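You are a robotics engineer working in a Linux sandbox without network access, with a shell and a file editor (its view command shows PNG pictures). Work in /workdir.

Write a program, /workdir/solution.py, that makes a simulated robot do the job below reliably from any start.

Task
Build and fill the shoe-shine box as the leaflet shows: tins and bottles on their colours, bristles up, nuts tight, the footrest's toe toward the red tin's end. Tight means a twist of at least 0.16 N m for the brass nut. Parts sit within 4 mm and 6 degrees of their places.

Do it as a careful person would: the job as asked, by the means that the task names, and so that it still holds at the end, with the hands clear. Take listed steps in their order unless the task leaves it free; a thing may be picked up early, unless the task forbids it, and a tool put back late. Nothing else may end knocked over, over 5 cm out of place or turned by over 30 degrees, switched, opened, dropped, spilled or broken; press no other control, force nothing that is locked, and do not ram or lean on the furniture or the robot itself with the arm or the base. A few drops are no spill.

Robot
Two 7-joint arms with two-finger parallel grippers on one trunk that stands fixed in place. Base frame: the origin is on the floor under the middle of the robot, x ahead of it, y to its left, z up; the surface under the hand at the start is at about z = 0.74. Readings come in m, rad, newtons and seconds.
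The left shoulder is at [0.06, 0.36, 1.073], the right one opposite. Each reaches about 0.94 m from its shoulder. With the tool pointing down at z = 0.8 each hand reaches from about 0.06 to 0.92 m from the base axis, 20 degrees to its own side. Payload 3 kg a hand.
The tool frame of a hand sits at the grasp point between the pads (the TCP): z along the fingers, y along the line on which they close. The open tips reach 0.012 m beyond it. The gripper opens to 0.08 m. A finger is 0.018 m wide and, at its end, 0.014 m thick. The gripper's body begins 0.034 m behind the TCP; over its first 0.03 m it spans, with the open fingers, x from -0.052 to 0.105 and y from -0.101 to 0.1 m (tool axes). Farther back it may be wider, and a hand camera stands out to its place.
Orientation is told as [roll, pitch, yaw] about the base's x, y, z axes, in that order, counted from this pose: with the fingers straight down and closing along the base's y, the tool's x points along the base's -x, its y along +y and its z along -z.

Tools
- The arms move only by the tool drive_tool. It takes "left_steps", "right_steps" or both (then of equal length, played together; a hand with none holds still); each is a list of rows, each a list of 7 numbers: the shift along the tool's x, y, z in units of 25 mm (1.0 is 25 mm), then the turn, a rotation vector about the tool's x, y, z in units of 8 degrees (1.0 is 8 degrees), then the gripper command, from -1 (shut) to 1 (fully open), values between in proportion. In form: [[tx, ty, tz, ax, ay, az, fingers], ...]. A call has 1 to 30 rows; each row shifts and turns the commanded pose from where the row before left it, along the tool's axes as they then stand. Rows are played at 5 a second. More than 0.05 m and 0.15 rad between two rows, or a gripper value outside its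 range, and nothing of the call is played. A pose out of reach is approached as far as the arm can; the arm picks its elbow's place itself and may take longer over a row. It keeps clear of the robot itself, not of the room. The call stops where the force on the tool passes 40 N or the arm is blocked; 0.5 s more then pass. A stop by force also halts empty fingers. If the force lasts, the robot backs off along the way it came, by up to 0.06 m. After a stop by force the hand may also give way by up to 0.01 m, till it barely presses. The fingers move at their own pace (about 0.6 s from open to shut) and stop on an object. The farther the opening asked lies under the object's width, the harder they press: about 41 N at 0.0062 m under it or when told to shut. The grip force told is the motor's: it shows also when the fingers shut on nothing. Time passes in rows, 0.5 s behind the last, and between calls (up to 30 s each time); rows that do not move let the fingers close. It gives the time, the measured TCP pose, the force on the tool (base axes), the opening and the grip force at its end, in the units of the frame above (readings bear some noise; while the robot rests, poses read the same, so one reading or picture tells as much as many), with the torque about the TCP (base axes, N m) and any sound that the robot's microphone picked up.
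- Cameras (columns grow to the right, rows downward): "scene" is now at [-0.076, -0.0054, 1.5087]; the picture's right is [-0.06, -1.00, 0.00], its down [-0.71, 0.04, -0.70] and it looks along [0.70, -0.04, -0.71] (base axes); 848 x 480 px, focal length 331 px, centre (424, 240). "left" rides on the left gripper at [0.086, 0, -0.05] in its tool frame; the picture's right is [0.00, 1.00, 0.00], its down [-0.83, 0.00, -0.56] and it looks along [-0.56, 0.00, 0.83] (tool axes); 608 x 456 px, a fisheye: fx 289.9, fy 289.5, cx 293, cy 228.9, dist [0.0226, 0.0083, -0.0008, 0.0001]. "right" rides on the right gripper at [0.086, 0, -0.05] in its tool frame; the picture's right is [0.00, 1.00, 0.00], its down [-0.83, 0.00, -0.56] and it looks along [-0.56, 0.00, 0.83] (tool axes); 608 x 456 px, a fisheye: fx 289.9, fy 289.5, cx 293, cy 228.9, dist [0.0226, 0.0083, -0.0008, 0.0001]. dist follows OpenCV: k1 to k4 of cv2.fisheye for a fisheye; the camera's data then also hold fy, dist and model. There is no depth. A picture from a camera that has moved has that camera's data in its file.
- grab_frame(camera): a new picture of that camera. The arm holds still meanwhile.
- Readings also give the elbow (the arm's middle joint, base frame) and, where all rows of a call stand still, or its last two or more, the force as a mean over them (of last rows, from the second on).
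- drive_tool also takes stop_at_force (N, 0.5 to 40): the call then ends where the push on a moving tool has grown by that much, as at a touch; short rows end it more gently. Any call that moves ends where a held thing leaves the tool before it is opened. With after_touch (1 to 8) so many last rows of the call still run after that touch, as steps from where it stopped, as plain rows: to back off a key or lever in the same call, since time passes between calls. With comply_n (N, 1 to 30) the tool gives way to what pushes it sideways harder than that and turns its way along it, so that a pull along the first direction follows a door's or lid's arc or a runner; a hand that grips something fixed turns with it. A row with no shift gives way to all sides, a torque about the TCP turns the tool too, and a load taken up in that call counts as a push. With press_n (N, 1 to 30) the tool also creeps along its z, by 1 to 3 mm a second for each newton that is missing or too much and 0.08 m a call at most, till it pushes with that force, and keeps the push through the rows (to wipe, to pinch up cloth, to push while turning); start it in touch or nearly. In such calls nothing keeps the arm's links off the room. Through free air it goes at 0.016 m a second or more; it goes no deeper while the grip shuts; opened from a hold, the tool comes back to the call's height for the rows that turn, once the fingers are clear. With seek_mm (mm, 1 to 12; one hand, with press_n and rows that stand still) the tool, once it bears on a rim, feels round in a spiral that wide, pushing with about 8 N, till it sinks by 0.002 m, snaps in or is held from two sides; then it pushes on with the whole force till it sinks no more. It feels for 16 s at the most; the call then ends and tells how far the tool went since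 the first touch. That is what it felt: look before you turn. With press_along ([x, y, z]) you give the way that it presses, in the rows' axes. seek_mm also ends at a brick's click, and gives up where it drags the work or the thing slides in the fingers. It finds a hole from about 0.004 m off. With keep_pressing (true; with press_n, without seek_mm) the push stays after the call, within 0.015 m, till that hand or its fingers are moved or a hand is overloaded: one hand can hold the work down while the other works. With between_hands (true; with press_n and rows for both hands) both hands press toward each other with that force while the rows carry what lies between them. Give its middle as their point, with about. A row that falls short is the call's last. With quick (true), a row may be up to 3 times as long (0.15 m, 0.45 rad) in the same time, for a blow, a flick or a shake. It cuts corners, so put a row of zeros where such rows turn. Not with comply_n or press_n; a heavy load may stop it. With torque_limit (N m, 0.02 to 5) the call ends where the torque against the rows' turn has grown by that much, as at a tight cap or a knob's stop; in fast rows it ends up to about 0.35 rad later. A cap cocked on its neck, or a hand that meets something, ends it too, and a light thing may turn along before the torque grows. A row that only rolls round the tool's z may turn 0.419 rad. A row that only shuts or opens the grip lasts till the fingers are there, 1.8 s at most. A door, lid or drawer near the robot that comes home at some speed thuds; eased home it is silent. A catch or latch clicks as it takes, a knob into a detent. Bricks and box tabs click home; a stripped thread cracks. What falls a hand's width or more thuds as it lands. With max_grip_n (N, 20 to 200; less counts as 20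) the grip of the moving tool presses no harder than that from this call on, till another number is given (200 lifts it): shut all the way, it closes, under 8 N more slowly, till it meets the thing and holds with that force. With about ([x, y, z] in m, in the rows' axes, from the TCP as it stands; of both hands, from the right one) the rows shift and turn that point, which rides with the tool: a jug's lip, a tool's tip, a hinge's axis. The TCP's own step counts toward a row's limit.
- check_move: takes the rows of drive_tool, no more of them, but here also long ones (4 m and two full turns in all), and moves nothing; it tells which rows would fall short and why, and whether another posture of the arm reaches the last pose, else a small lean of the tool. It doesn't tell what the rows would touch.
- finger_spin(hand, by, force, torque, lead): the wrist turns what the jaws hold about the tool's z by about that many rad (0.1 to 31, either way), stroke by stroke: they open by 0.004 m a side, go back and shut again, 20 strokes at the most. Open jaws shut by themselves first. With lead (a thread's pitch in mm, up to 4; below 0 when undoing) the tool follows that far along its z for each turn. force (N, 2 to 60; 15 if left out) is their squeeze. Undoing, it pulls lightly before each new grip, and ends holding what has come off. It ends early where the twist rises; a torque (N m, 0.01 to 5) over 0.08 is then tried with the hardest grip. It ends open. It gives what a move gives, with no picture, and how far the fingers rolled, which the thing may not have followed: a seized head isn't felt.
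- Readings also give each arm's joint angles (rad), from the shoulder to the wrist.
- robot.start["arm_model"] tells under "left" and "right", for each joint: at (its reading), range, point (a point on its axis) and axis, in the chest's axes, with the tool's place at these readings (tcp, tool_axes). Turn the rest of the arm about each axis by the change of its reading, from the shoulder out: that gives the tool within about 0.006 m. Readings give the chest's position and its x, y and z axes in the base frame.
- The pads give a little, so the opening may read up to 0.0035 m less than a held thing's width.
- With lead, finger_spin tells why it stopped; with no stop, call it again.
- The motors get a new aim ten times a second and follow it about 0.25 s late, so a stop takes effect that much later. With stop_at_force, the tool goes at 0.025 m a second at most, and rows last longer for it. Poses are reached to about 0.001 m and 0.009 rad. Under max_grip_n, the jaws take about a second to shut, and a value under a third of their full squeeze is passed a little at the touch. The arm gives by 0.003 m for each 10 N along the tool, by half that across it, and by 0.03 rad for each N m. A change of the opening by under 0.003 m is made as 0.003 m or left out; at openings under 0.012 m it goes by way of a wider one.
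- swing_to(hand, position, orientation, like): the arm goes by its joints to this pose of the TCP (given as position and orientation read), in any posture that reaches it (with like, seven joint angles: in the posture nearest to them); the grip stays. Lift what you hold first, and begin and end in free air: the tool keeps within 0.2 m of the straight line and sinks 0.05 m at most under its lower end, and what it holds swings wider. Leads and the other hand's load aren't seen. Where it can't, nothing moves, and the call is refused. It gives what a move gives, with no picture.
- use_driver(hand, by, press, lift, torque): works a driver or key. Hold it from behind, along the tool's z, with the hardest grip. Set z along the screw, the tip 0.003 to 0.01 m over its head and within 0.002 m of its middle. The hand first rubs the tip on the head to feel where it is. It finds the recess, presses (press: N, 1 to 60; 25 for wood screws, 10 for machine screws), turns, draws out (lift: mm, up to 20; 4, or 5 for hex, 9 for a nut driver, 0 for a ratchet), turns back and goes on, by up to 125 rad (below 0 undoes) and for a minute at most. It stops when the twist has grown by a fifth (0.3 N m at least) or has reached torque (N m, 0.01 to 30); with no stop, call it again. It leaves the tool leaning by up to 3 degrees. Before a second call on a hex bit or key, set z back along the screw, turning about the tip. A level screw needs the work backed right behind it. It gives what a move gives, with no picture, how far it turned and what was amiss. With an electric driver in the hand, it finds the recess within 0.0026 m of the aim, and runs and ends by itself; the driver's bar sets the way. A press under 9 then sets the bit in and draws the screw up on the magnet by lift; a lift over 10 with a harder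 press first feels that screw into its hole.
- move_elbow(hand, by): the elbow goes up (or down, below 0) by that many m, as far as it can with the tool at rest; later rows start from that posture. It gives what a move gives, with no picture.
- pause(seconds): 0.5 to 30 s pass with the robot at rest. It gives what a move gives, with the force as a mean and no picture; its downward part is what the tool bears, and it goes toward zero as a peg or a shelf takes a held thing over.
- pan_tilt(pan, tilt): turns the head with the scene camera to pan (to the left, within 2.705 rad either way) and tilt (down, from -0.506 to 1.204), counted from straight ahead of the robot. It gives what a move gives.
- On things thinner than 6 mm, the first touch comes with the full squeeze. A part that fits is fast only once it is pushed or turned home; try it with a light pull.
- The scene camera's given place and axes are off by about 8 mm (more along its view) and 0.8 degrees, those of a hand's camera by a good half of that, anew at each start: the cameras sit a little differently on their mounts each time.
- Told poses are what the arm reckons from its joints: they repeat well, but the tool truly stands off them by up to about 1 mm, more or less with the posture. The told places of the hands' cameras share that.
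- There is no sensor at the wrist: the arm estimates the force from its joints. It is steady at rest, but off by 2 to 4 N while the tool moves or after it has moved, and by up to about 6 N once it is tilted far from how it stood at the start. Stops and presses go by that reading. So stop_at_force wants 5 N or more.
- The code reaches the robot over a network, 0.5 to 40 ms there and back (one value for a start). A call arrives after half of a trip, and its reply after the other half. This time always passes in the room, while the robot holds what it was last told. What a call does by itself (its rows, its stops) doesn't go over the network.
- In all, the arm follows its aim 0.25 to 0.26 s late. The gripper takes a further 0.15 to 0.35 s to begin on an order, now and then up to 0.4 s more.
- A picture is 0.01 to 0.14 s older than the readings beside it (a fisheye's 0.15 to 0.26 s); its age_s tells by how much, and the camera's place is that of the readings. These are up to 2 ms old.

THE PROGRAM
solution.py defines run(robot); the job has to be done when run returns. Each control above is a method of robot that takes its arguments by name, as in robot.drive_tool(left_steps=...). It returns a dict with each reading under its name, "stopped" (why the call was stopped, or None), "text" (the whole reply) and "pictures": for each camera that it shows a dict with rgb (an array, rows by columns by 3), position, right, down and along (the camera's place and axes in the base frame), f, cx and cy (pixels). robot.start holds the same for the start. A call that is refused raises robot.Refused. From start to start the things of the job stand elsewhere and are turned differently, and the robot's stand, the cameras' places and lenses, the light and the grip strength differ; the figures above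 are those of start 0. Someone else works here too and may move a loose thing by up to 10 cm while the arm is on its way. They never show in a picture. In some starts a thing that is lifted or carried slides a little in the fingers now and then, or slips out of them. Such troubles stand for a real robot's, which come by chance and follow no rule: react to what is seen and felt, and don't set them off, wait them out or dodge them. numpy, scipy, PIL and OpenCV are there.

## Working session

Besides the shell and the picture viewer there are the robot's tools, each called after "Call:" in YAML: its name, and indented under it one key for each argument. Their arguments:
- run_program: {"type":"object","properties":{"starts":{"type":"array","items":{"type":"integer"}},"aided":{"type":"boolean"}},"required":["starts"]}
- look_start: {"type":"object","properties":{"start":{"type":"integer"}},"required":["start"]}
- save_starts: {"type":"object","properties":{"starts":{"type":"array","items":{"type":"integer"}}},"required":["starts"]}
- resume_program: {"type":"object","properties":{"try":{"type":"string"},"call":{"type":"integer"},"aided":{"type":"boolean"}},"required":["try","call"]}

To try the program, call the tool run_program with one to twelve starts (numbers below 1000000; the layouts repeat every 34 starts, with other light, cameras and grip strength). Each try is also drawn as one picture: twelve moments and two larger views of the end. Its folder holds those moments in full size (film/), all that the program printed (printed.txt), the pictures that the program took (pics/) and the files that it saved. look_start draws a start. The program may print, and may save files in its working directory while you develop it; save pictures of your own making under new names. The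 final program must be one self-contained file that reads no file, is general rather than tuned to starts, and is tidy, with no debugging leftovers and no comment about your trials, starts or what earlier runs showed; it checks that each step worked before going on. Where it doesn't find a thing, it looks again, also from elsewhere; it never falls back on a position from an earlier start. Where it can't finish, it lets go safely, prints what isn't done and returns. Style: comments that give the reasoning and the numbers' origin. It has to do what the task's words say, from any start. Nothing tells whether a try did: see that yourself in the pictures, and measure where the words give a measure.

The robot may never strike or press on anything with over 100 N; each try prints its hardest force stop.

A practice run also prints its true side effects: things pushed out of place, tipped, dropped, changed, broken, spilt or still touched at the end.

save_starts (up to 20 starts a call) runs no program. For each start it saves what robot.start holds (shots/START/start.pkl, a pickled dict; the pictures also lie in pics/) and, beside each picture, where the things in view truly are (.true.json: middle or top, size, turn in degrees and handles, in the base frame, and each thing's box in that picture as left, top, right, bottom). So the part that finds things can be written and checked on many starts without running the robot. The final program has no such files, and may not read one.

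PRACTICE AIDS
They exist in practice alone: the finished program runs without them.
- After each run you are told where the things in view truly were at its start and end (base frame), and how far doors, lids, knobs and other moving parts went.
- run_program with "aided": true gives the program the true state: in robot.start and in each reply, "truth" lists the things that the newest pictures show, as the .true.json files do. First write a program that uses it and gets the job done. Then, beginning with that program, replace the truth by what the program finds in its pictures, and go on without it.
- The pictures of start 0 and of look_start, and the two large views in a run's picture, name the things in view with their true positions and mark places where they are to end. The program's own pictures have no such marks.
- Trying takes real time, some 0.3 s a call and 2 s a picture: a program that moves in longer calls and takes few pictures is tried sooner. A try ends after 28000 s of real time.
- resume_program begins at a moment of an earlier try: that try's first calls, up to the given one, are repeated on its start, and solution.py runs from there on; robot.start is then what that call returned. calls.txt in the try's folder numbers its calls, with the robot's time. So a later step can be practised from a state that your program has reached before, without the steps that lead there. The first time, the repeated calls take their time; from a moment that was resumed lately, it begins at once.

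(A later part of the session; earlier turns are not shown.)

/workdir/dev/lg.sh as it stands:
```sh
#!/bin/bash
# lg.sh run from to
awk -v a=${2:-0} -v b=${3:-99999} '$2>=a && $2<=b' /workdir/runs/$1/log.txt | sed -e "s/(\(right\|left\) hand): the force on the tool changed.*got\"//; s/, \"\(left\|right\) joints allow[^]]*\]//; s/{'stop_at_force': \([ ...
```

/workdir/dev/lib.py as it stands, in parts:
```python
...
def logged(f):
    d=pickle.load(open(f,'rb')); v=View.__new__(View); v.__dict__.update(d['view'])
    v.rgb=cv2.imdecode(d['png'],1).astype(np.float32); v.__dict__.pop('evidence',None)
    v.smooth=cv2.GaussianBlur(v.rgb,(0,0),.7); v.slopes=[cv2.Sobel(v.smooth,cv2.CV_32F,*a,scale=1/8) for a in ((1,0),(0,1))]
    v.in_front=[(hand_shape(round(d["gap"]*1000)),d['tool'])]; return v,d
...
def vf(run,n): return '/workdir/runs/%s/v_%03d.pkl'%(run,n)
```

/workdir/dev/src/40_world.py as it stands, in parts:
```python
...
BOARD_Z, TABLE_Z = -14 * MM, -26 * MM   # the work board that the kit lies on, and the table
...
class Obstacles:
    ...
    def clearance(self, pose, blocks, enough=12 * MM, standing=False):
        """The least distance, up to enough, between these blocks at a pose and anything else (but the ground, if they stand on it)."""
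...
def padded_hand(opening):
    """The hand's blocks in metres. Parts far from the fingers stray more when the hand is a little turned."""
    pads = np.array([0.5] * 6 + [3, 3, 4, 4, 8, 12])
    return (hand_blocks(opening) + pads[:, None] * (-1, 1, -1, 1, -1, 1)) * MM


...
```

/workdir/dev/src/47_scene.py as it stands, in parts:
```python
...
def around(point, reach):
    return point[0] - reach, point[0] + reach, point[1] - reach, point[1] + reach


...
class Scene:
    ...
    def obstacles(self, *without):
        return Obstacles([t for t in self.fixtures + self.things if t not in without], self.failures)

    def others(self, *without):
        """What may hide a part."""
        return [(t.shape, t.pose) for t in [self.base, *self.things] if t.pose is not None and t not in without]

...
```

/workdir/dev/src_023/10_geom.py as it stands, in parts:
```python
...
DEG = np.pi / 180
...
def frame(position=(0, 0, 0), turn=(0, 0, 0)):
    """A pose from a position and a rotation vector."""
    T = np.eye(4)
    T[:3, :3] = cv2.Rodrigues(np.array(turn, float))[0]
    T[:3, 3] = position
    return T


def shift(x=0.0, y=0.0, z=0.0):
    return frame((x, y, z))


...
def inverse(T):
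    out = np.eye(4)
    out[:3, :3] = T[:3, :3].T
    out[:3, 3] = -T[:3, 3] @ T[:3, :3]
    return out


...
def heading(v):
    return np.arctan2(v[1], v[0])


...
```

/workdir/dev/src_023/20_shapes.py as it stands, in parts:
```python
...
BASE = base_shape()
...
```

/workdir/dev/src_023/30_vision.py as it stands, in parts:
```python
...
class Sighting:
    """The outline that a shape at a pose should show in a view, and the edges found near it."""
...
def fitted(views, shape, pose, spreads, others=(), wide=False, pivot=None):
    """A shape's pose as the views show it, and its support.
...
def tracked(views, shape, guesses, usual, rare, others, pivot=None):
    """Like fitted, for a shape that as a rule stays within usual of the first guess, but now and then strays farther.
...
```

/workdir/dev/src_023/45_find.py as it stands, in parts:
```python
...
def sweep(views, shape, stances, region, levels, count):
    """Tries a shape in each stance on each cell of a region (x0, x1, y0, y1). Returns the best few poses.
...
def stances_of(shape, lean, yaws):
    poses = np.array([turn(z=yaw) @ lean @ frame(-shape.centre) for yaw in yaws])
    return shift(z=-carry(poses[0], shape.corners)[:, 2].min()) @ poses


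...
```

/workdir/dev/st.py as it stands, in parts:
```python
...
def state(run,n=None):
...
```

View /workdir/runs/026_start21/film.png

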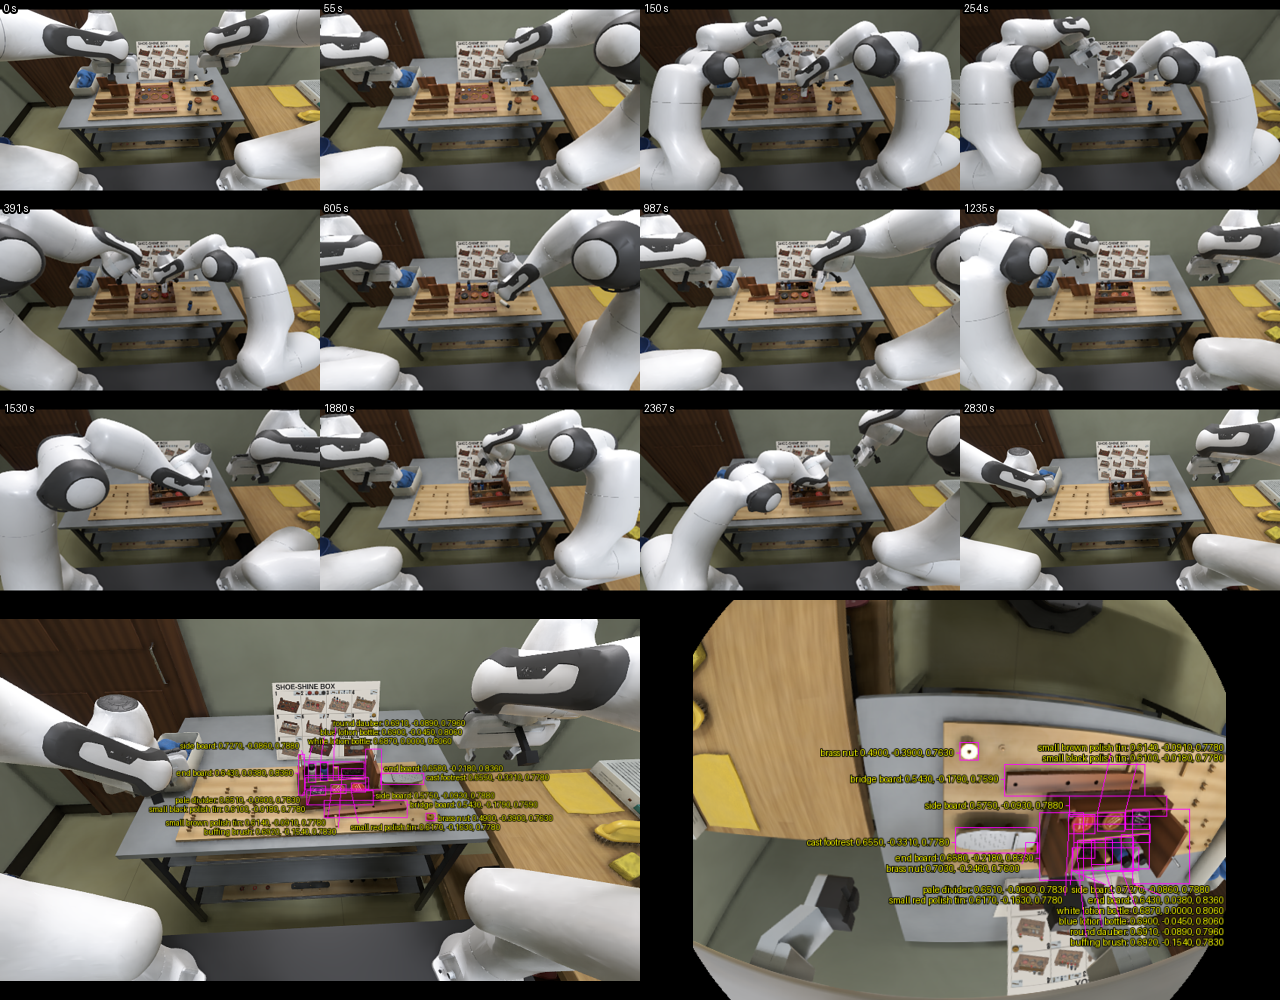

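```bash
cd /workdir/dev; cat st.py; W=200 ./lg.sh 026_start21 1495 1640 | head -40; echo; W=220 ./lg.sh 026_start21 590 700; echo; W=200 ./lg.sh 026_start8 270 330
```

```text
# load a logged state: A, sc = state(run, n)
from lib import *
class Fake:
    Refused=RuntimeError
    def __init__(s,start): s.start=start
def state(run,n=None):
    fs=sorted(glob.glob('/workdir/runs/%s/v_*.pkl'%run)); d=pickle.load(open(fs[-1] if n is None else '/workdir/runs/%s/v_%03d.pkl'%(run,n),'rb'))
    start=pickle.load(open('/workdir/shots/0/start.pkl','rb'))
    A=[Arm(Fake(dict(start)),s) for s in('right','left')]; A[0].other,A[1].other=A[::-1]
    for a in A:
        a.box=d['box']; P=a.box@a.park; a.reading={**a.reading,a.side+'_position':P[:3,3].tolist(),a.side+'_orientation':[0,0,0]}; a.told_aim=a.told
        a.reading[a.side+'_elbow']=carry(a.box,a.balls(a.pose)[-1]).tolist()
    sc=Scene(); sc.base.pose=d['base']; sc.leaflet.pose=d['leaflet']
    for t,(k,p,pl) in zip(sc.things,d['things']): t.pose=p
    sc.take_stock(); sc.take_stock()
    return A,sc,d
def ps(T): return '-' if T is None else '%s t%.1f y%.1f'%((T[:3,3]*1000).round(),tilt(T)/DEG,heading(T[:2,0])/DEG)
 730 1509.8 look 151 left gap 10.1 q7 -125 model -127 bend 37 q56 [-19. 40.] elb [-56. 46. 50.] miss 1.6 0.3
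 730 1509.8 refit bridge 0.88 d[0.2 -0.6 0.1] a0.3 err[-0.1 -0.1 0.4] T180 Y-90.0
 730 1509.8 drag bridge left c3.3 g[-2.5 1.4 24.6] l-13 via [-114. -191.5 -14. ] t0.2 y89.8 [-114.6 -4.5 11. ] t165.1 y-0.8
 733 1515.9 * drive_tool F7 row 13 } [0.5, 0.2, -0.6] 0.0
 737 1526.8 hunt bridge 0.2700
 737 1526.8 review [-114. -191.5 -0. ] 0.1450 0.2700
 740 1530.2 look 152 left gap 79.9 q7 -115 model -119 bend 43 q56 [-19. 47.] elb [-57. 98. -4.] miss 2.3 1.0
 743 1537.2 look 153 left gap 79.9 q7 18 model 25 bend 35 q56 [4. 35.] elb [-99. 69. 15.] miss 1.9 1.2
 746 1543.8 look 154 left gap 79.9 q7 -112 model -113 bend 69 q56 [8. 74.] elb [-67. 70. -83.] miss 3.6 1.1
 746 1543.8 base -
 746 1543.8 found end board [1.7 -228.6 -0.4] t0.2 y-176.8 0.76 err[-0.2 -0.4 -1.4] T0 Y-177.0
 746 1543.8 found bridge [-112.4 -189.8 -13.9] t0.1 y-86.5 0.81 err[-0.4 -0.7 0.1] T180 Y-87.0
 746 1543.8 search took 265 leaflet [181.6 -76. -21.2] t0.1 y-1.9
 746 1543.8 review [1.8 -228.4 68.6] 0.0700 0.1900
 749 1577.9 look 155 left gap 79.9 q7 -125 model -126 bend 54 q56 [-14. 57.] elb [-55. 71. -90.] miss 4.1 1.0
 753 1586.2 look 156 left gap 79.9 q7 37 model 46 bend 53 q56 [18. 54.] elb [-92. 33. -110.] miss 4.4 1.0
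 756 1593.8 look 157 left gap 79.9 q7 -126 model -130 bend 34 q56 [18. 40.] elb [-57. 72. -49.] miss 4.0 1.1
 756 1593.8 base -
 756 1593.8 refit nut -0.07 d[0. 0. 0.] a0.0 err[0.3 30.7 0. ] T0 Y-32.0
 756 1593.8 refit end board 0.75 d[0.2 0.7 0.7] a0.3 err[0. 0.3 -0.8] T0 Y-177.0
 756 1593.8 found nut [48.1 -255.3 -14. ] t0.0 y0.1 0.89 err[0.1 -0.3 0. ] T0 Y-32.0
 756 1593.8 search took 1 leaflet [181.6 -76. -21.2] t0.1 y-1.9
 756 1593.8 carry end board right c0.2 g[30. 0. 96.] l-0 place
 761 1611.4 look 158 right gap 21.2 q7 -2 model 10 bend 49 q56 [19. 50.] elb [-122. 37. 10.] miss 2.5 0.4
 761 1611.4 refit end board 0.70 d[-0.3 0.3 -0.2] a0.1 err[-0.2 0.5 -1. ] T0 Y-177.0
 761 1611.4 refit nut 0.81 d[-0.4 0.5 0. ] a0.0 err[-0.3 0.2 0. ] T0 Y-32.0
 767 1621.4 set_down right [-0.1 -127.8 -0.6] t0.1 y0.0 P:end board
 768 1624.1 side 0.0s [-0.7 64.6 295.5] t150.0 y90.0
 771 1630.7 look 159 right gap 12.1 q7 10 model 21 bend 53 q56 [19. 55.] elb [-125. 18. -10.] miss 0.4 0.1
 771 1630.7 base -
 773 1632.0 look 160 left gap 79.9 q7 -89 model -85 bend 42 q56 [34. 55.] elb [-143. 39. -2.] miss 0.7 0.5
 773 1632.0 base -
 773 1632.0 hold end board 2 0.58 [0.1 -0.4 0. ] [0.2 -0.2 0.2] before err[-0.4 0.5 -0.8] after err[-0.3 0.1 -0.9] T0 Y180.0
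 773 1632.0 lower right [-0.1 -127.8 -0.6] t0.1 y0.0 0.0420 False

 299 591.5 look 63 right gap 79.9 q7 -54 model -52 bend 43 q56 [-12. 45.] elb [-108. -38. 73.] miss 0.7 0.3
 302 596.9 look 64 right gap 79.9 q7 -129 model -132 bend 50 q56 [-25. 59.] elb [-87. -53. 75.] miss 1.0 0.2
 306 605.8 look 65 right gap 79.9 q7 39 model 39 bend 21 q56 [-18. 23.] elb [-113. -35. 89.] miss 0.9 0.4
 306 605.8 base [-0.1 0.4 0.3] [0.1 -0.1 0.1]
 306 605.8 refit white bottle 0.76 d[0.3 0.5 -0.7] a1.7 err[0.3 1.1 -0. ] T90 Y-50.0
 306 605.8 carry white bottle left c3.6 g[-4. 0. 73.5] l-45 place
 311 622.4 look 66 left gap 31.3 q7 -53 model -58 bend 42 q56 [-54. 79.] elb [-3. 65. -74.] miss 1.8 0.5
 311 622.4 refit white bottle 0.76 d[0.7 -0.6 0.2] a0.8 err[1. 0.6 0.1] T90 Y-50.0
 315 629.5 set_down left [40.9 88.4 0.4] t0.0 y-114.4 P:white bottle
 315 629.5 NOTRAVEL left [42.2 91.3 110.1] t135.0 y65.6 [-140.9 -226.4 33.7] t135.4 y39.9 [56. 62. 9. 65. -55. 74. -54.]
 315 629.5 unwind
 316 634.2 * drive_tool {'stop_at_force': 20} {'stopped': None, 'left hand out of reach, approached as far as the arm can': 'row 4 (row 4: the arm would meet the other arm; short by 0.033 m and 0.0 rad)'} [-0.7, -0.1, -2
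 317 634.9 * drive_tool {'stop_at_force': 20} {'stopped': None, 'left hand out of reach, approached as far as the arm can': 'row 1 (row 1: the arm would meet the other arm; short by 0.033 m and 0.0 rad)'} [-0.8, -0.2, -2
 318 635.6 * drive_tool {'stop_at_force': 20} {'stopped': None, 'left hand out of reach, approached as far as the arm can': 'row 1 (row 1: the arm would meet the other arm; short by 0.033 m and 0.0 rad)'} [-0.8, -0.1, -2
 319 636.4 * drive_tool {'stop_at_force': 20} {'stopped': None, 'left hand out of reach, approached as far as the arm can': 'row 1 (row 1: the arm would meet the other arm; short by 0.033 m and 0.0 rad)'} [-0.8, -0.1, -2
 320 637.1 * drive_tool {'stop_at_force': 20} {'stopped': None, 'left hand out of reach, approached as far as the arm can': 'row 1 (row 1: the arm would meet the other arm; short by 0.033 m and 0.0 rad)'} [-0.8, -0.1, -2
 321 637.8 * drive_tool {'stop_at_force': 20} {'stopped': None, 'left hand out of reach, approached as far as the arm can': 'row 1 (row 1: the arm would meet the other arm; short by 0.033 m and 0.0 rad)'} [-0.8, -0.1, -2
 322 638.5 * drive_tool {'stop_at_force': 20} {'stopped': None, 'left hand out of reach, approached as far as the arm can': 'row 1 (row 1: the arm would meet the other arm; short by 0.033 m and 0.0 rad)'} [-0.8, -0.2, -2
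 323 639.2 * drive_tool {'stop_at_force': 20} {'stopped': None, 'left hand out of reach, approached as far as the arm can': 'row 1 (row 1: the arm would meet the other arm; short by 0.033 m and 0.0 rad)'} [-0.8, -0.2, -2
 324 640.0 * drive_tool {'stop_at_force': 20} {'stopped': None, 'left hand out of reach, approached as far as the arm can': 'row 1 (row 1: the arm would meet the other arm; short by 0.033 m and 0.0 rad)'} [-0.8, -0.2, -2
 325 640.7 * drive_tool {'stop_at_force': 20} {'stopped': None, 'left hand out of reach, approached as far as the arm can': 'row 1 (row 1: the arm would meet the other arm; short by 0.033 m and 0.0 rad)'} [-0.8, -0.2, -1
 326 641.4 * drive_tool {'stop_at_force': 20} {'stopped': None, 'left hand out of reach, approached as far as the arm can': 'row 1 (row 1: the arm would meet the other arm; short by 0.033 m and 0.0 rad)'} [-0.8, -0.1, -1
 327 642.1 * drive_tool {'stop_at_force': 20} {'stopped': None, 'left hand out of reach, approached as far as the arm can': 'row 1 (row 1: the arm would meet the other arm; short by 0.033 m and 0.0 rad)'} [-0.8, -0.2, -1
 327 642.1 TROUBLE unwind swing_to was refused: it found no way there; nothing moved
 327 642.1 TROUBLE set_down swing_to was refused: it found no way there; nothing moved
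 328 643.7 put_back white bottle left c3.6 g[-4. 0. 73.5] l-45 place [-84.4 -180. -0.1] t89.6 y-140.3
 329 644.4 * drive_tool {} {'stopped': None, 'left hand out of reach, approached as far as the arm can': 'row 1 (row 1: the arm would meet the other arm; short by 0.007 m and 0.0 rad)'} [-0.8, -0.1, -1.9] 0.0211
 329 644.4 TROUBLE put_back the left arm was stopped: it fell short of its aim
 329 644.4 TROUBLE carry the left arm was stopped: it fell short of its aim
 329 644.4 free left
 331 652.0 * drive_tool F7 row 28 } [-1.9, 0.2, 0.0] 0.0211
 333 656.0 hunt white bottle 0.2700
 333 656.0 review [-113.6 -204.3 0. ] 0.1450 0.2700
 336 660.8 look 67 left gap 79.9 q7 -105 model -118 bend 44 q56 [-36. 52.] elb [-10. 128. -19.] miss 0.4 0.3
 339 667.8 look 68 left gap 79.9 q7 31 model 26 bend 35 q56 [-15. 36.] elb [-55. 103. 12.] miss 0.6 0.4
 342 673.8 look 69 left gap 79.9 q7 -88 model -101 bend 43 q56 [3. 52.] elb [-34. 124. -36.] miss 0.4 0.3
 342 673.8 base [0.4 -0. 0. ] [-0.3 -0.3 0.1]
 342 673.8 refit footrest 0.69 d[-0.5 -0.6 1.3] a0.8 err[0.4 -0.8 -1. ] T0 Y-90.0
 342 673.8 found white bottle [-125.3 -213.3 0.4] t90.6 y-59.9 0.77 err[1.5 -0.5 -0. ] T90 Y-60.0
 342 673.8 search took 5 leaflet [181.6 -76. -21.2] t0.1 y-1.9
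 342 673.8 review [-158.5 -232.5 -0. ] 0.0700 0.1900
 345 685.5 look 70 left gap 79.9 q7 -95 model -110 bend 37 q56 [-42. 47.] elb [22. 113. -8.] miss 0.8 0.3
 348 692.5 look 71 left gap 79.9 q7 36 model 30 bend 32 q56 [-17. 34.] elb [-34. 81. -2.] miss 0.6 0.4
 351 699.1 look 72 left gap 79.9 q7 -92 model -108 bend 58 q56 [-18. 63.] elb [3. 118. -72.] miss 0.5 0.1
 351 699.1 base [0.7 0.3 0.4] [0.9 -0.8 -0.3]
 351 699.1 refit white bottle 0.77 d[0. 0.2 -0.1] a0.4 err[1.5 -0.3 -0.1] T90 Y-60.0
 351 699.1 carry white bottle left c3.1 g[-4. 0. 47.] l-35 place

 140 281.0 look 32 right gap 37.7 q7 -187 model -185 bend 40 q56 [3. 40.] elb [-73. 7. 24.] miss 0.9 0.1
 140 281.0 refit brush 0.51 d[0.1 -0.3 0. ] a0.4 err[-0.8 -0.9 0.3] T0 Y7.0
 140 281.0 refit blue bottle 0.75 d[0.5 -1.2 -0. ] a0.3 err[-0.5 -1.3 -0.6] T0 Y-90.0
 140 281.0 refit footrest 0.45 d[0.2 -0.7 0.1] a0.8 err[-0.3 -0.9 -1. ] T0 Y-90.0
 144 289.4 * drive_tool {'stop_at_force': 15} {'stopped': 'stopped in row 6 (right hand): the held thing left the tool'} [-0.7, -1.2, -0.5] 0.0
 144 289.4 TROUBLE carry the brush did not come up with the hand
 144 289.4 free right
 147 294.9 hunt brush 0.2700
 147 294.9 review [84.7 -347.2 0. ] 0.1450 0.2700
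 150 302.2 look 33 right gap 79.5 q7 -58 model -49 bend 72 q56 [8. 75.] elb [-109. 38. -69.] miss 0.5 0.1
 153 307.8 look 34 right gap 79.5 q7 24 model 45 bend 34 q56 [20. 36.] elb [-137. 81. 13.] miss 0.6 0.3
 156 315.4 look 35 right gap 79.5 q7 -134 model -128 bend 71 q56 [22. 77.] elb [-97. 38. -65.] miss 0.7 0.1
 156 315.4 base [-0.6 -0.1 -0.7] [1.4 0. -1. ]
 156 315.4 refit white bottle 0.82 d[0.3 -1. -0.1] a0.7 err[-0.7 0.2 -0.1] T90 Y0.0
 156 315.4 refit blue bottle 0.81 d[-0.3 0.7 -0. ] a0.2 err[-0.8 -0.6 -0.6] T0 Y-90.0
 156 315.4 refit footrest 0.82 d[-0.5 -0.4 -1.4] a0.7 err[-0.8 -1.2 -2.4] T0 Y-90.0
 156 315.4 found brush [81.8 -349.5 -14. ] t0.1 y-175.9 0.59 err[-0.2 -0.5 0.2] T0 Y4.0
 156 315.4 search took 71 leaflet [188.1 -72.9 -21.5] t0.2 y7.6
 156 315.4 carry brush right c2.9 g[-32. 0. 15.] l-0 via [-100. -265. -14.] t0.0 y0.0
```

```bash
cd /workdir/runs; for r in 023_* 026_start31 022_* 021_*; do echo -n "$r $(grep -c ' base \[' $r/log.txt)/$(grep -c ' base -' $r/log.txt)  "; done; echo; cd ../dev; W=170 ./lg.sh 026_start31 1392 2075 | grep -v " look \| base \| side " | head -90
```

```text
023_start26 90/0  023_start29 95/0  023_start3 86/0  023_start32 97/0  026_start31 113/0  022_start7 91/0  021_start41 38/1  021_start64 99/2  021_start95 100/3  
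 659 1392.8 refit bridge 0.84 d[-0.6 0.1 0. ] a0.2 err[-0.4 -0.2 0.3] T0 Y-90.0
 659 1392.8 drag bridge right c3.4 g[-2.5 -1.4 24.6] l-13 via [-111.9 -188.2 -13.6] t0.2 y-90.0 [-113.9 4.3 10.9] t165.0 y-179.1
 662 1398.8 * drive_tool F7 row 13 } [-1.3, 0.8, 0.4] 0.0
 666 1409.8 hunt bridge 0.2700
 666 1409.8 review [-111.9 -188.2 -0. ] 0.1450 0.2700
 676 1428.2 refit nut 0.71 d[-0.3 0. 0. ] a0.0 err[-0.1 0.2 0. ] T0 Y91.0
 676 1428.2 found bridge [-111.8 -186.1 -14. ] t0.1 y-89.7 0.86 err[-0.8 -0.1 0. ] T0 Y-90.0
 676 1428.2 search took 14 leaflet [154.6 -26.1 -26.2] t0.0 y0.3
 676 1428.2 carry bridge right c0.9 g[-20. 0. 17.5] l-0 place
 679 1450.2 refit bridge 0.91 d[0.1 0.3 -0. ] a0.1 err[-0.7 0.2 0. ] T0 Y-90.0
 679 1450.2 refit nut 0.71 d[-0.1 -0.3 0.1] a0.0 err[-0.1 -0.1 0.1] T0 Y91.0
 683 1457.3 set_down right [-0.3 -0.5 110.3] t0.0 y89.8 P:bridge
 689 1470.6 refit end board P 0.76 d[0.3 0.5 0.2] a0.5 err[-0.5 -0.4 -0.4] T0 Y-180.0
 689 1470.6 refit end board P 0.47 d[0. -0.2 0.5] a0.3 err[-0.5 -0.6 -0.9] T0 Y0.0
 689 1470.6 hold bridge 2 0.80 [0.1 -0.1 1. ] [0. 0. -0.2] before err[-1.1 -0.5 0.7] after err[-1. -0.5 -0.3] T0 Y-90.0
 689 1470.6 lower right [0.2 -0.6 109.9] t0.0 y89.9 0.0280 False
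 699 1483.4 refit end board P 0.72 d[-0.2 -0.2 -0.1] a0.2 err[-0.8 -0.4 -0.5] T0 Y-180.0
 699 1483.4 refit end board P 0.48 d[-0.1 0.1 0.1] a0.1 err[-0.6 -0.3 -0.7] T0 Y0.0
 699 1483.4 hold bridge 2 0.78 [0. -0. 0.2] [0. 0. 0.] before err[-0.7 -0.7 -0.4] after err[-0.7 -0.7 -0.6] T0 Y-90.0
 700 1488.3 -> 0.0009
 707 1494.7 refit bridge P 0.85 d[-0.1 -0.3 0. ] a0.3 err[-0.3 -1. -0.3] T0 Y-90.0
 707 1494.7 carry nut right c0.7 g[0. 0. 15.] l-0 place
 711 1508.6 refit nut 0.58 d[-0.2 0.1 0.2] a0.0 err[-0.5 0. -1.3] T0 Y-90.0
 711 1508.6 refit nut 0.73 d[-1.7 -1.2 -0.1] a0.0 err[-1.8 -1.3 0. ] T0 Y91.0
 715 1515.8 set_down right [-0. -128.7 124. ] t0.0 y0.1 P:nut
 721 1530.2 refit end board P 0.62 d[-0.2 0. -0.4] a0.5 err[-1. -0.5 -0.5] T0 Y-180.0
 721 1530.2 refit end board P 0.63 d[-0.3 0.4 -0.1] a0.2 err[-1.2 0. -0.4] T0 Y0.0
 721 1530.2 refit bridge P 0.88 d[0.1 0.6 -0.4] a0.5 err[-0.4 -0.6 -0.4] T0 Y-90.0
 721 1530.2 hold nut 2 0.46 [0. -0.4 -0.2] [0. -0.2 0. ] before err[-1.5 0.5 -0. ] after err[-1.6 0.1 0.2] T1 Y-107.0
 721 1530.2 lower right [-0.6 -128.2 124.4] t0.0 y0.1 0.0140 True
 729 1543.6 * drive_tool F7 row 10 } [0.1, 0.0, 0.5] 0.0253
 729 1543.6 -> 0.0061
 729 1543.6 spin right nut 0.0060
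 735 1613.9 * finger_spin {'stopped': None, 'fingers rolled': 17.279, 'strokes': 7} [0.7, -0.1, -1.5] 0.0405
 745 1690.8 * finger_spin {'stopped': None, 'fingers rolled': 17.279, 'strokes': 7} [0.6, 0.3, 0.0] 0.0416
 752 1728.0 * finger_spin {'stopped': 'TWIST', 'fingers rolled': 3.334, 'strokes': 4} [0.2, 0.1, -0.9] 0.0398
 759 1747.9 * finger_spin {'stopped': 'TWIST', 'fingers rolled': 0.209, 'strokes': 2} [-0.2, -0.2, -1.1] 0.0409
 768 1755.8 refit nut P 0.60 d[-0.4 0.1 0.1] a0.1 err[-0.9 -0.1 -0.5] T0 Y-110.0
 768 1755.8 carry nut right c0.7 g[0. 0. 15.] l-0 via [-175. 5. -14.] t0.0 y45.0
 772 1767.9 refit nut 0.76 d[0.4 0.8 -0. ] a0.0 err[-1.4 -0.5 0. ] T0 Y91.0
 777 1776.4 set_down right [-175. 5. -14.] t0.0 y45.0 None
 783 1788.7 refit end board P 0.76 d[-0.3 -0.1 0. ] a0.1 err[0.8 -0.2 -0.4] T0 Y180.0
 783 1788.7 refit end board P 0.65 d[0.7 0.2 0.2] a0.3 err[0.3 0.6 -0.4] T0 Y0.0
 783 1788.7 refit bridge P 0.80 d[0.5 -0.1 0.6] a0.4 err[0.1 -0.2 0.1] T0 Y-90.0
 783 1788.7 hold nut 2 0.48 [-0.3 -0.5 0.4] [0. -0.1 -0. ] before err[-1.4 -0. -0.3] after err[-0.9 -0.1 -0.7] T0 Y116.0
 783 1788.7 lower right [-175. 5. -14.] t0.0 y45.0 0.0160 False
 788 1798.7 * drive_tool F7 row 12 } [0.1, 0.7, -0.9] 0.0253
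 788 1798.7 -> -0.0004
 795 1804.6 refit nut 0.68 d[-0.2 -0.6 0. ] a0.0 err[-0.6 -0.8 0. ] T0 Y116.0
 795 1804.6 carry nut left c0.8 g[0. 0. 15.] l-0 place
 799 1816.3 refit nut 0.77 d[0.1 1. 0. ] a0.0 err[-0.6 0.2 0. ] T0 Y116.0
 803 1823.4 set_down left [1. 129.2 124. ] t0.0 y-44.8 P:nut
 804 1824.9 elbow left
 810 1839.5 refit end board P 0.72 d[-0.2 0. 0.6] a0.1 err[-0.6 -0.4 -0.5] T0 Y180.0
 810 1839.5 refit end board P 0.65 d[0.1 -0.1 0.1] a0.5 err[-0.5 0.2 -0.7] T0 Y0.0
 810 1839.5 refit bridge P 0.78 d[-0.3 0.4 -0.2] a0.2 err[-1.3 -0.2 -0.6] T0 Y-90.0
 810 1839.5 hold nut 2 0.49 [-1.2 0.3 1.2] [-0. -0.2 0. ] before err[-1.8 0.9 0.6] after err[-0.7 0.2 -0.6] T0 Y116.0
 810 1839.5 lower left [0.3 128.2 123.8] t0.0 y-44.9 0.0140 True
 818 1852.4 * drive_tool F7 row 9 } [-1.0, -1.3, 1.9] 0.0265
 818 1852.4 -> 0.0064
 818 1852.4 spin left nut 0.0060
 821 1919.2 * finger_spin {'stopped': None, 'fingers rolled': 18.85, 'strokes': 7} [-1.9, -1.8, -1.7] 0.0414
 827 1993.9 * finger_spin {'stopped': None, 'fingers rolled': 18.675, 'strokes': 7} [-0.3, 0.0, -2.3] 0.0405
 832 2019.3 * finger_spin {'stopped': 'TWIST', 'fingers rolled': 1.1, 'strokes': 2} [-1.0, -0.9, -1.0] 0.0407
 837 2036.7 * finger_spin {'stopped': 'TWIST', 'fingers rolled': 0.192, 'strokes': 2} [-0.4, -1.5, -1.6] 0.0409
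 848 2047.6 refit nut P 0.64 d[-0.4 0.5 0. ] a0.1 err[-0.4 0.8 -0.9] T0 Y116.0
 848 2047.6 carry footrest right c0.2 g[0. 0. 21.] l10 place
 852 2060.4 refit footrest 0.73 d[0.2 -0.6 0.8] a0.3 err[-0.2 -1.2 0.1] T0 Y-90.0
 859 2074.0 * drive_tool {} {'stopped': None, 'heard': 'thud'} [-0.3, 0.1, -0.6] 0.0644
 859 2074.0 DROP footrest 9 [0.3 -303.3 195.9] t0.4 y-90.1
```

```bash
cd /workdir/dev; cat > t60.py <<'EOF'
from st import *
run=sys.argv[1]
if sys.argv[2]=='path':
    A,sc,d=state(run,151); th=[t for t in sc.things if t.kind=='bridge'][0]; ob=sc.obstacles(th); T=d['tool']@shift(z=.055)
    print([round(ob.clearance(shift(y=-k*.02)@T,padded_hand(0))*1000) for k in range(10)]); sys.exit()
for grp in sys.argv[2:]:
    ns=list(map(int,grp.split(','))); V=[logged(vf(run,n))[0] for n in ns]; A,sc,d=state(run,ns[-1]); old=sc.base.pose
    level=frame(old[:3,3]*(1,1,0),(0,0,heading(old[:,0])))
    pose,sup=tracked(V,BASE,[level],(1,1,.7,.12,.12,.2),(4,4,.7,.12,.12,1),sc.others(sc.base)); t0=time.time()
    out=[]
    for g in sweep(V,BASE,stances_of(BASE,level@frame(-level[:3,3]),np.arange(-20,21,2.5)*DEG),around(level[:3,3],.14),lambda p:[BOARD_Z],5):
        oth=[(t.shape,g@inverse(old)@t.pose if t.place else t.pose) for t in sc.things if t.pose is not None]
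        P,s=fitted(V,BASE,g,(4,4,.7,.12,.12,1.5),oth,True); n=sum(Sighting(v,BASE,P,oth,3).weights.sum() for v in V)/4
        out.append('%s %.2f n%d'%((P[:2,3]*1000).round().astype(int).tolist()+[round(heading(P[:,0])/DEG)],s,n))
    print(grp,'near %.2f n%d'%(sup,sum(Sighting(v,BASE,pose,sc.others(sc.base),3).weights.sum() for v in V)/4),'|',' | '.join(out),'%.1fs'%(time.time()-t0),flush=True)
EOF
export OMP_NUM_THREADS=1 OPENBLAS_NUM_THREADS=1; python3 t60.py 026_start21 path; (python3 t60.py 026_start21 152,153,154 155,156,157 152 153 154 158 159 160 161 162 > o0.txt & python3 t60.py 026_start31 $(seq 14 9 190) > o1.txt; wait); cat o0.txt o1.txt
```

```text
[8, 8, 0, -6, -8, -21, -17, -1, 9, 9]
152,153,154 near 0.12 n321 | [-7, -101, 3] 0.42 n418 | [116, -132, -1] 0.15 n199 | [-4, -100, 5] 0.23 n446 | [137, 56, -12] 0.12 n106 | [50, -69, -11] 0.09 n271 3.3s
155,156,157 near 0.11 n441 | [-6, -101, 3] 0.45 n485 | [-28, 117, 16] 0.11 n239 | [-32, 91, -4] 0.11 n268 | [-43, 138, 14] 0.09 n194 | [-7, -134, 5] 0.13 n422 3.2s
152 near 0.14 n104 | [-7, -101, 3] 0.45 n131 | [19, 118, 1] 0.15 n65 | [123, 50, -10] 0.13 n45 | [45, -135, 1] 0.10 n114 | [10, -99, 4] 0.22 n159 1.1s
153 near 0.16 n88 | [20, -113, -8] 0.09 n131 | [-47, 108, 5] 0.09 n81 | [129, -139, -2] 0.18 n90 | [-1, -97, 5] 0.22 n141 | [41, -142, 22] 0.08 n110 1.2s
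154 near 0.05 n42 | [-7, -101, 3] 0.47 n125 | [-6, -88, 3] 0.16 n110 | [17, -90, 16] 0.10 n85 | [18, -85, 20] 0.11 n70 | [-49, 149, 11] 0.11 n15 1.0s
158 near 0.12 n204 | [-6, -100, 3] 0.47 n176 | [-112, -124, -13] 0.09 n111 | [-1, -74, 0] 0.14 n197 | [-58, 17, 10] 0.07 n141 | [-105, 37, 14] 0.09 n97 1.1s
159 near 0.05 n113 | [-84, 90, -12] 0.10 n121 | [-137, 143, 19] 0.06 n73 | [-134, 80, 11] 0.12 n85 | [-136, 30, -14] 0.07 n72 | [-127, -90, -11] 0.08 n131 1.0s
160 near 0.11 n119 | [-36, 68, 7] 0.08 n95 | [-91, 76, -3] 0.08 n93 | [-28, 67, 9] 0.07 n101 | [-1, 0, -5] 0.10 n104 | [9, 83, -13] 0.08 n100 1.3s
161 near 0.12 n104 | [-88, 93, -9] 0.12 n107 | [-112, 102, -9] 0.11 n84 | [-132, 71, 8] 0.11 n82 | [-131, 83, -1] 0.09 n67 | [-102, 94, -4] 0.13 n78 0.9s
162 near 0.10 n105 | [-6, -144, -8] 0.05 n68 | [-36, 68, 7] 0.08 n95 | [-91, 77, -4] 0.08 n92 | [-27, 67, 9] 0.08 n102 | [9, 83, -14] 0.08 n100 1.2s
14 near 0.62 n4 |  0.3s
23 near 0.42 n265 | [0, 0, 0] 0.42 n265 | [149, 109, 11] 0.09 n161 | [60, 13, -23] 0.13 n230 | [16, 107, -18] 0.08 n261 | [78, 67, 10] 0.12 n210 1.8s
32 near 0.33 n197 | [76, 121, -9] 0.11 n115 | [87, 95, -18] 0.14 n110 | [98, 95, -12] 0.13 n115 | [117, 140, 0] 0.13 n105 | [98, 116, -18] 0.11 n115 1.2s
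41 near 0.52 n279 | [0, 1, 0] 0.52 n279 | [-30, 72, 14] 0.08 n283 | [97, 13, -10] 0.12 n243 | [0, 1, 0] 0.50 n286 | [36, 1, -2] 0.15 n258 1.7s
50 near 0.45 n163 | [0, 0, 0] 0.45 n163 | [0, 0, 0] 0.44 n161 | [47, 136, -3] 0.11 n56 | [-48, 129, 0] 0.09 n98 | [49, 13, -19] 0.11 n145 1.4s
59 near 0.47 n194 | [0, 0, 0] 0.47 n195 | [7, -3, 3] 0.24 n192 | [0, 46, 0] 0.18 n209 | [48, -13, -11] 0.11 n186 | [-57, 49, -3] 0.09 n211 1.6s
68 near 0.50 n149 | [1, 0, 0] 0.50 n149 | [17, -34, -17] 0.11 n111 | [6, -97, 6] 0.13 n82 | [54, 18, 21] 0.16 n80 | [18, -129, -12] 0.13 n65 1.1s
77 near 0.46 n134 | [79, -123, 0] 0.19 n65 | [105, -121, -4] 0.17 n48 | [-25, -128, -10] 0.15 n85 | [91, 16, 22] 0.19 n55 | [-1, 0, 0] 0.46 n133 1.2s
86 near 0.42 n225 | [-123, -127, -1] 0.12 n125 | [-102, 9, -14] 0.11 n148 | [-88, 23, 20] 0.09 n181 | [0, 47, 0] 0.17 n208 | [-92, 135, 16] 0.09 n165 1.4s
95 near 0.52 n134 | [-91, -5, 10] 0.09 n124 | [-96, -40, 10] 0.05 n147 | [-57, -24, 5] 0.07 n197 | [-27, -78, -19] 0.14 n147 | [1, 0, 0] 0.52 n135 1.1s
104 near 0.55 n98 | [-1, 1, 0] 0.54 n102 | [22, -4, -21] 0.10 n152 | [95, -94, -8] 0.09 n122 | [12, -42, -7] 0.11 n99 | [-36, 5, 0] 0.20 n68 1.0s
113 near 0.53 n164 | [1, 0, 0] 0.53 n163 | [-17, 3, -9] 0.18 n177 | [129, 120, -18] 0.06 n128 | [-5, 88, -15] 0.13 n185 | [-40, 108, -19] 0.08 n167 1.3s
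122 near 0.59 n98 | [-1, 1, 0] 0.57 n102 | [107, -89, -3] 0.11 n108 | [40, -10, 20] 0.13 n100 | [12, 2, 9] 0.20 n106 | [84, -133, -17] 0.09 n81 1.0s
131 near 0.49 n147 | [12, -14, 4] 0.16 n157 | [33, -132, 21] 0.13 n173 | [136, -44, -2] 0.20 n110 | [126, -37, 20] 0.11 n137 | [138, -98, 0] 0.18 n104 1.2s
140 near 0.47 n138 | [81, 142, 5] 0.10 n61 | [125, 93, -10] 0.14 n47 | [113, 120, 1] 0.29 n49 | [109, -83, -13] 0.07 n119 | [137, -71, 18] 0.09 n93 1.1s
149 near 0.34 n83 | [121, -65, -8] 0.18 n59 | [92, -65, 3] 0.11 n71 | [123, -30, -7] 0.17 n63 | [134, -94, -2] 0.24 n63 | [138, -105, 4] 0.17 n53 1.2s
158 near 0.35 n76 | [32, 45, -21] 0.06 n95 | [53, -128, -1] 0.04 n49 | [15, -127, -10] 0.08 n35 | [27, 37, -10] 0.12 n75 | [11, 0, 7] 0.19 n65 1.0s
167 near 0.45 n50 | [122, 2, 2] 0.13 n82 | [136, 48, -15] 0.11 n53 | [104, 8, 21] 0.17 n79 | [81, 0, 9] 0.10 n82 | [56, 45, 20] 0.03 n70 0.9s
176 near 0.43 n51 | [-17, 0, 0] 0.28 n55 | [0, 0, 0] 0.43 n51 | [-34, -5, 15] 0.12 n43 | [-127, -49, -8] 0.04 n46 | [-141, -91, -15] 0.01 n37 0.8s
185 near 0.37 n121 | [5, 7, -8] 0.22 n124 | [116, 91, 0] 0.19 n85 | [3, 11, 3] 0.22 n123 | [43, 137, -8] 0.11 n95 | [140, -86, -11] 0.11 n97 1.2s
```

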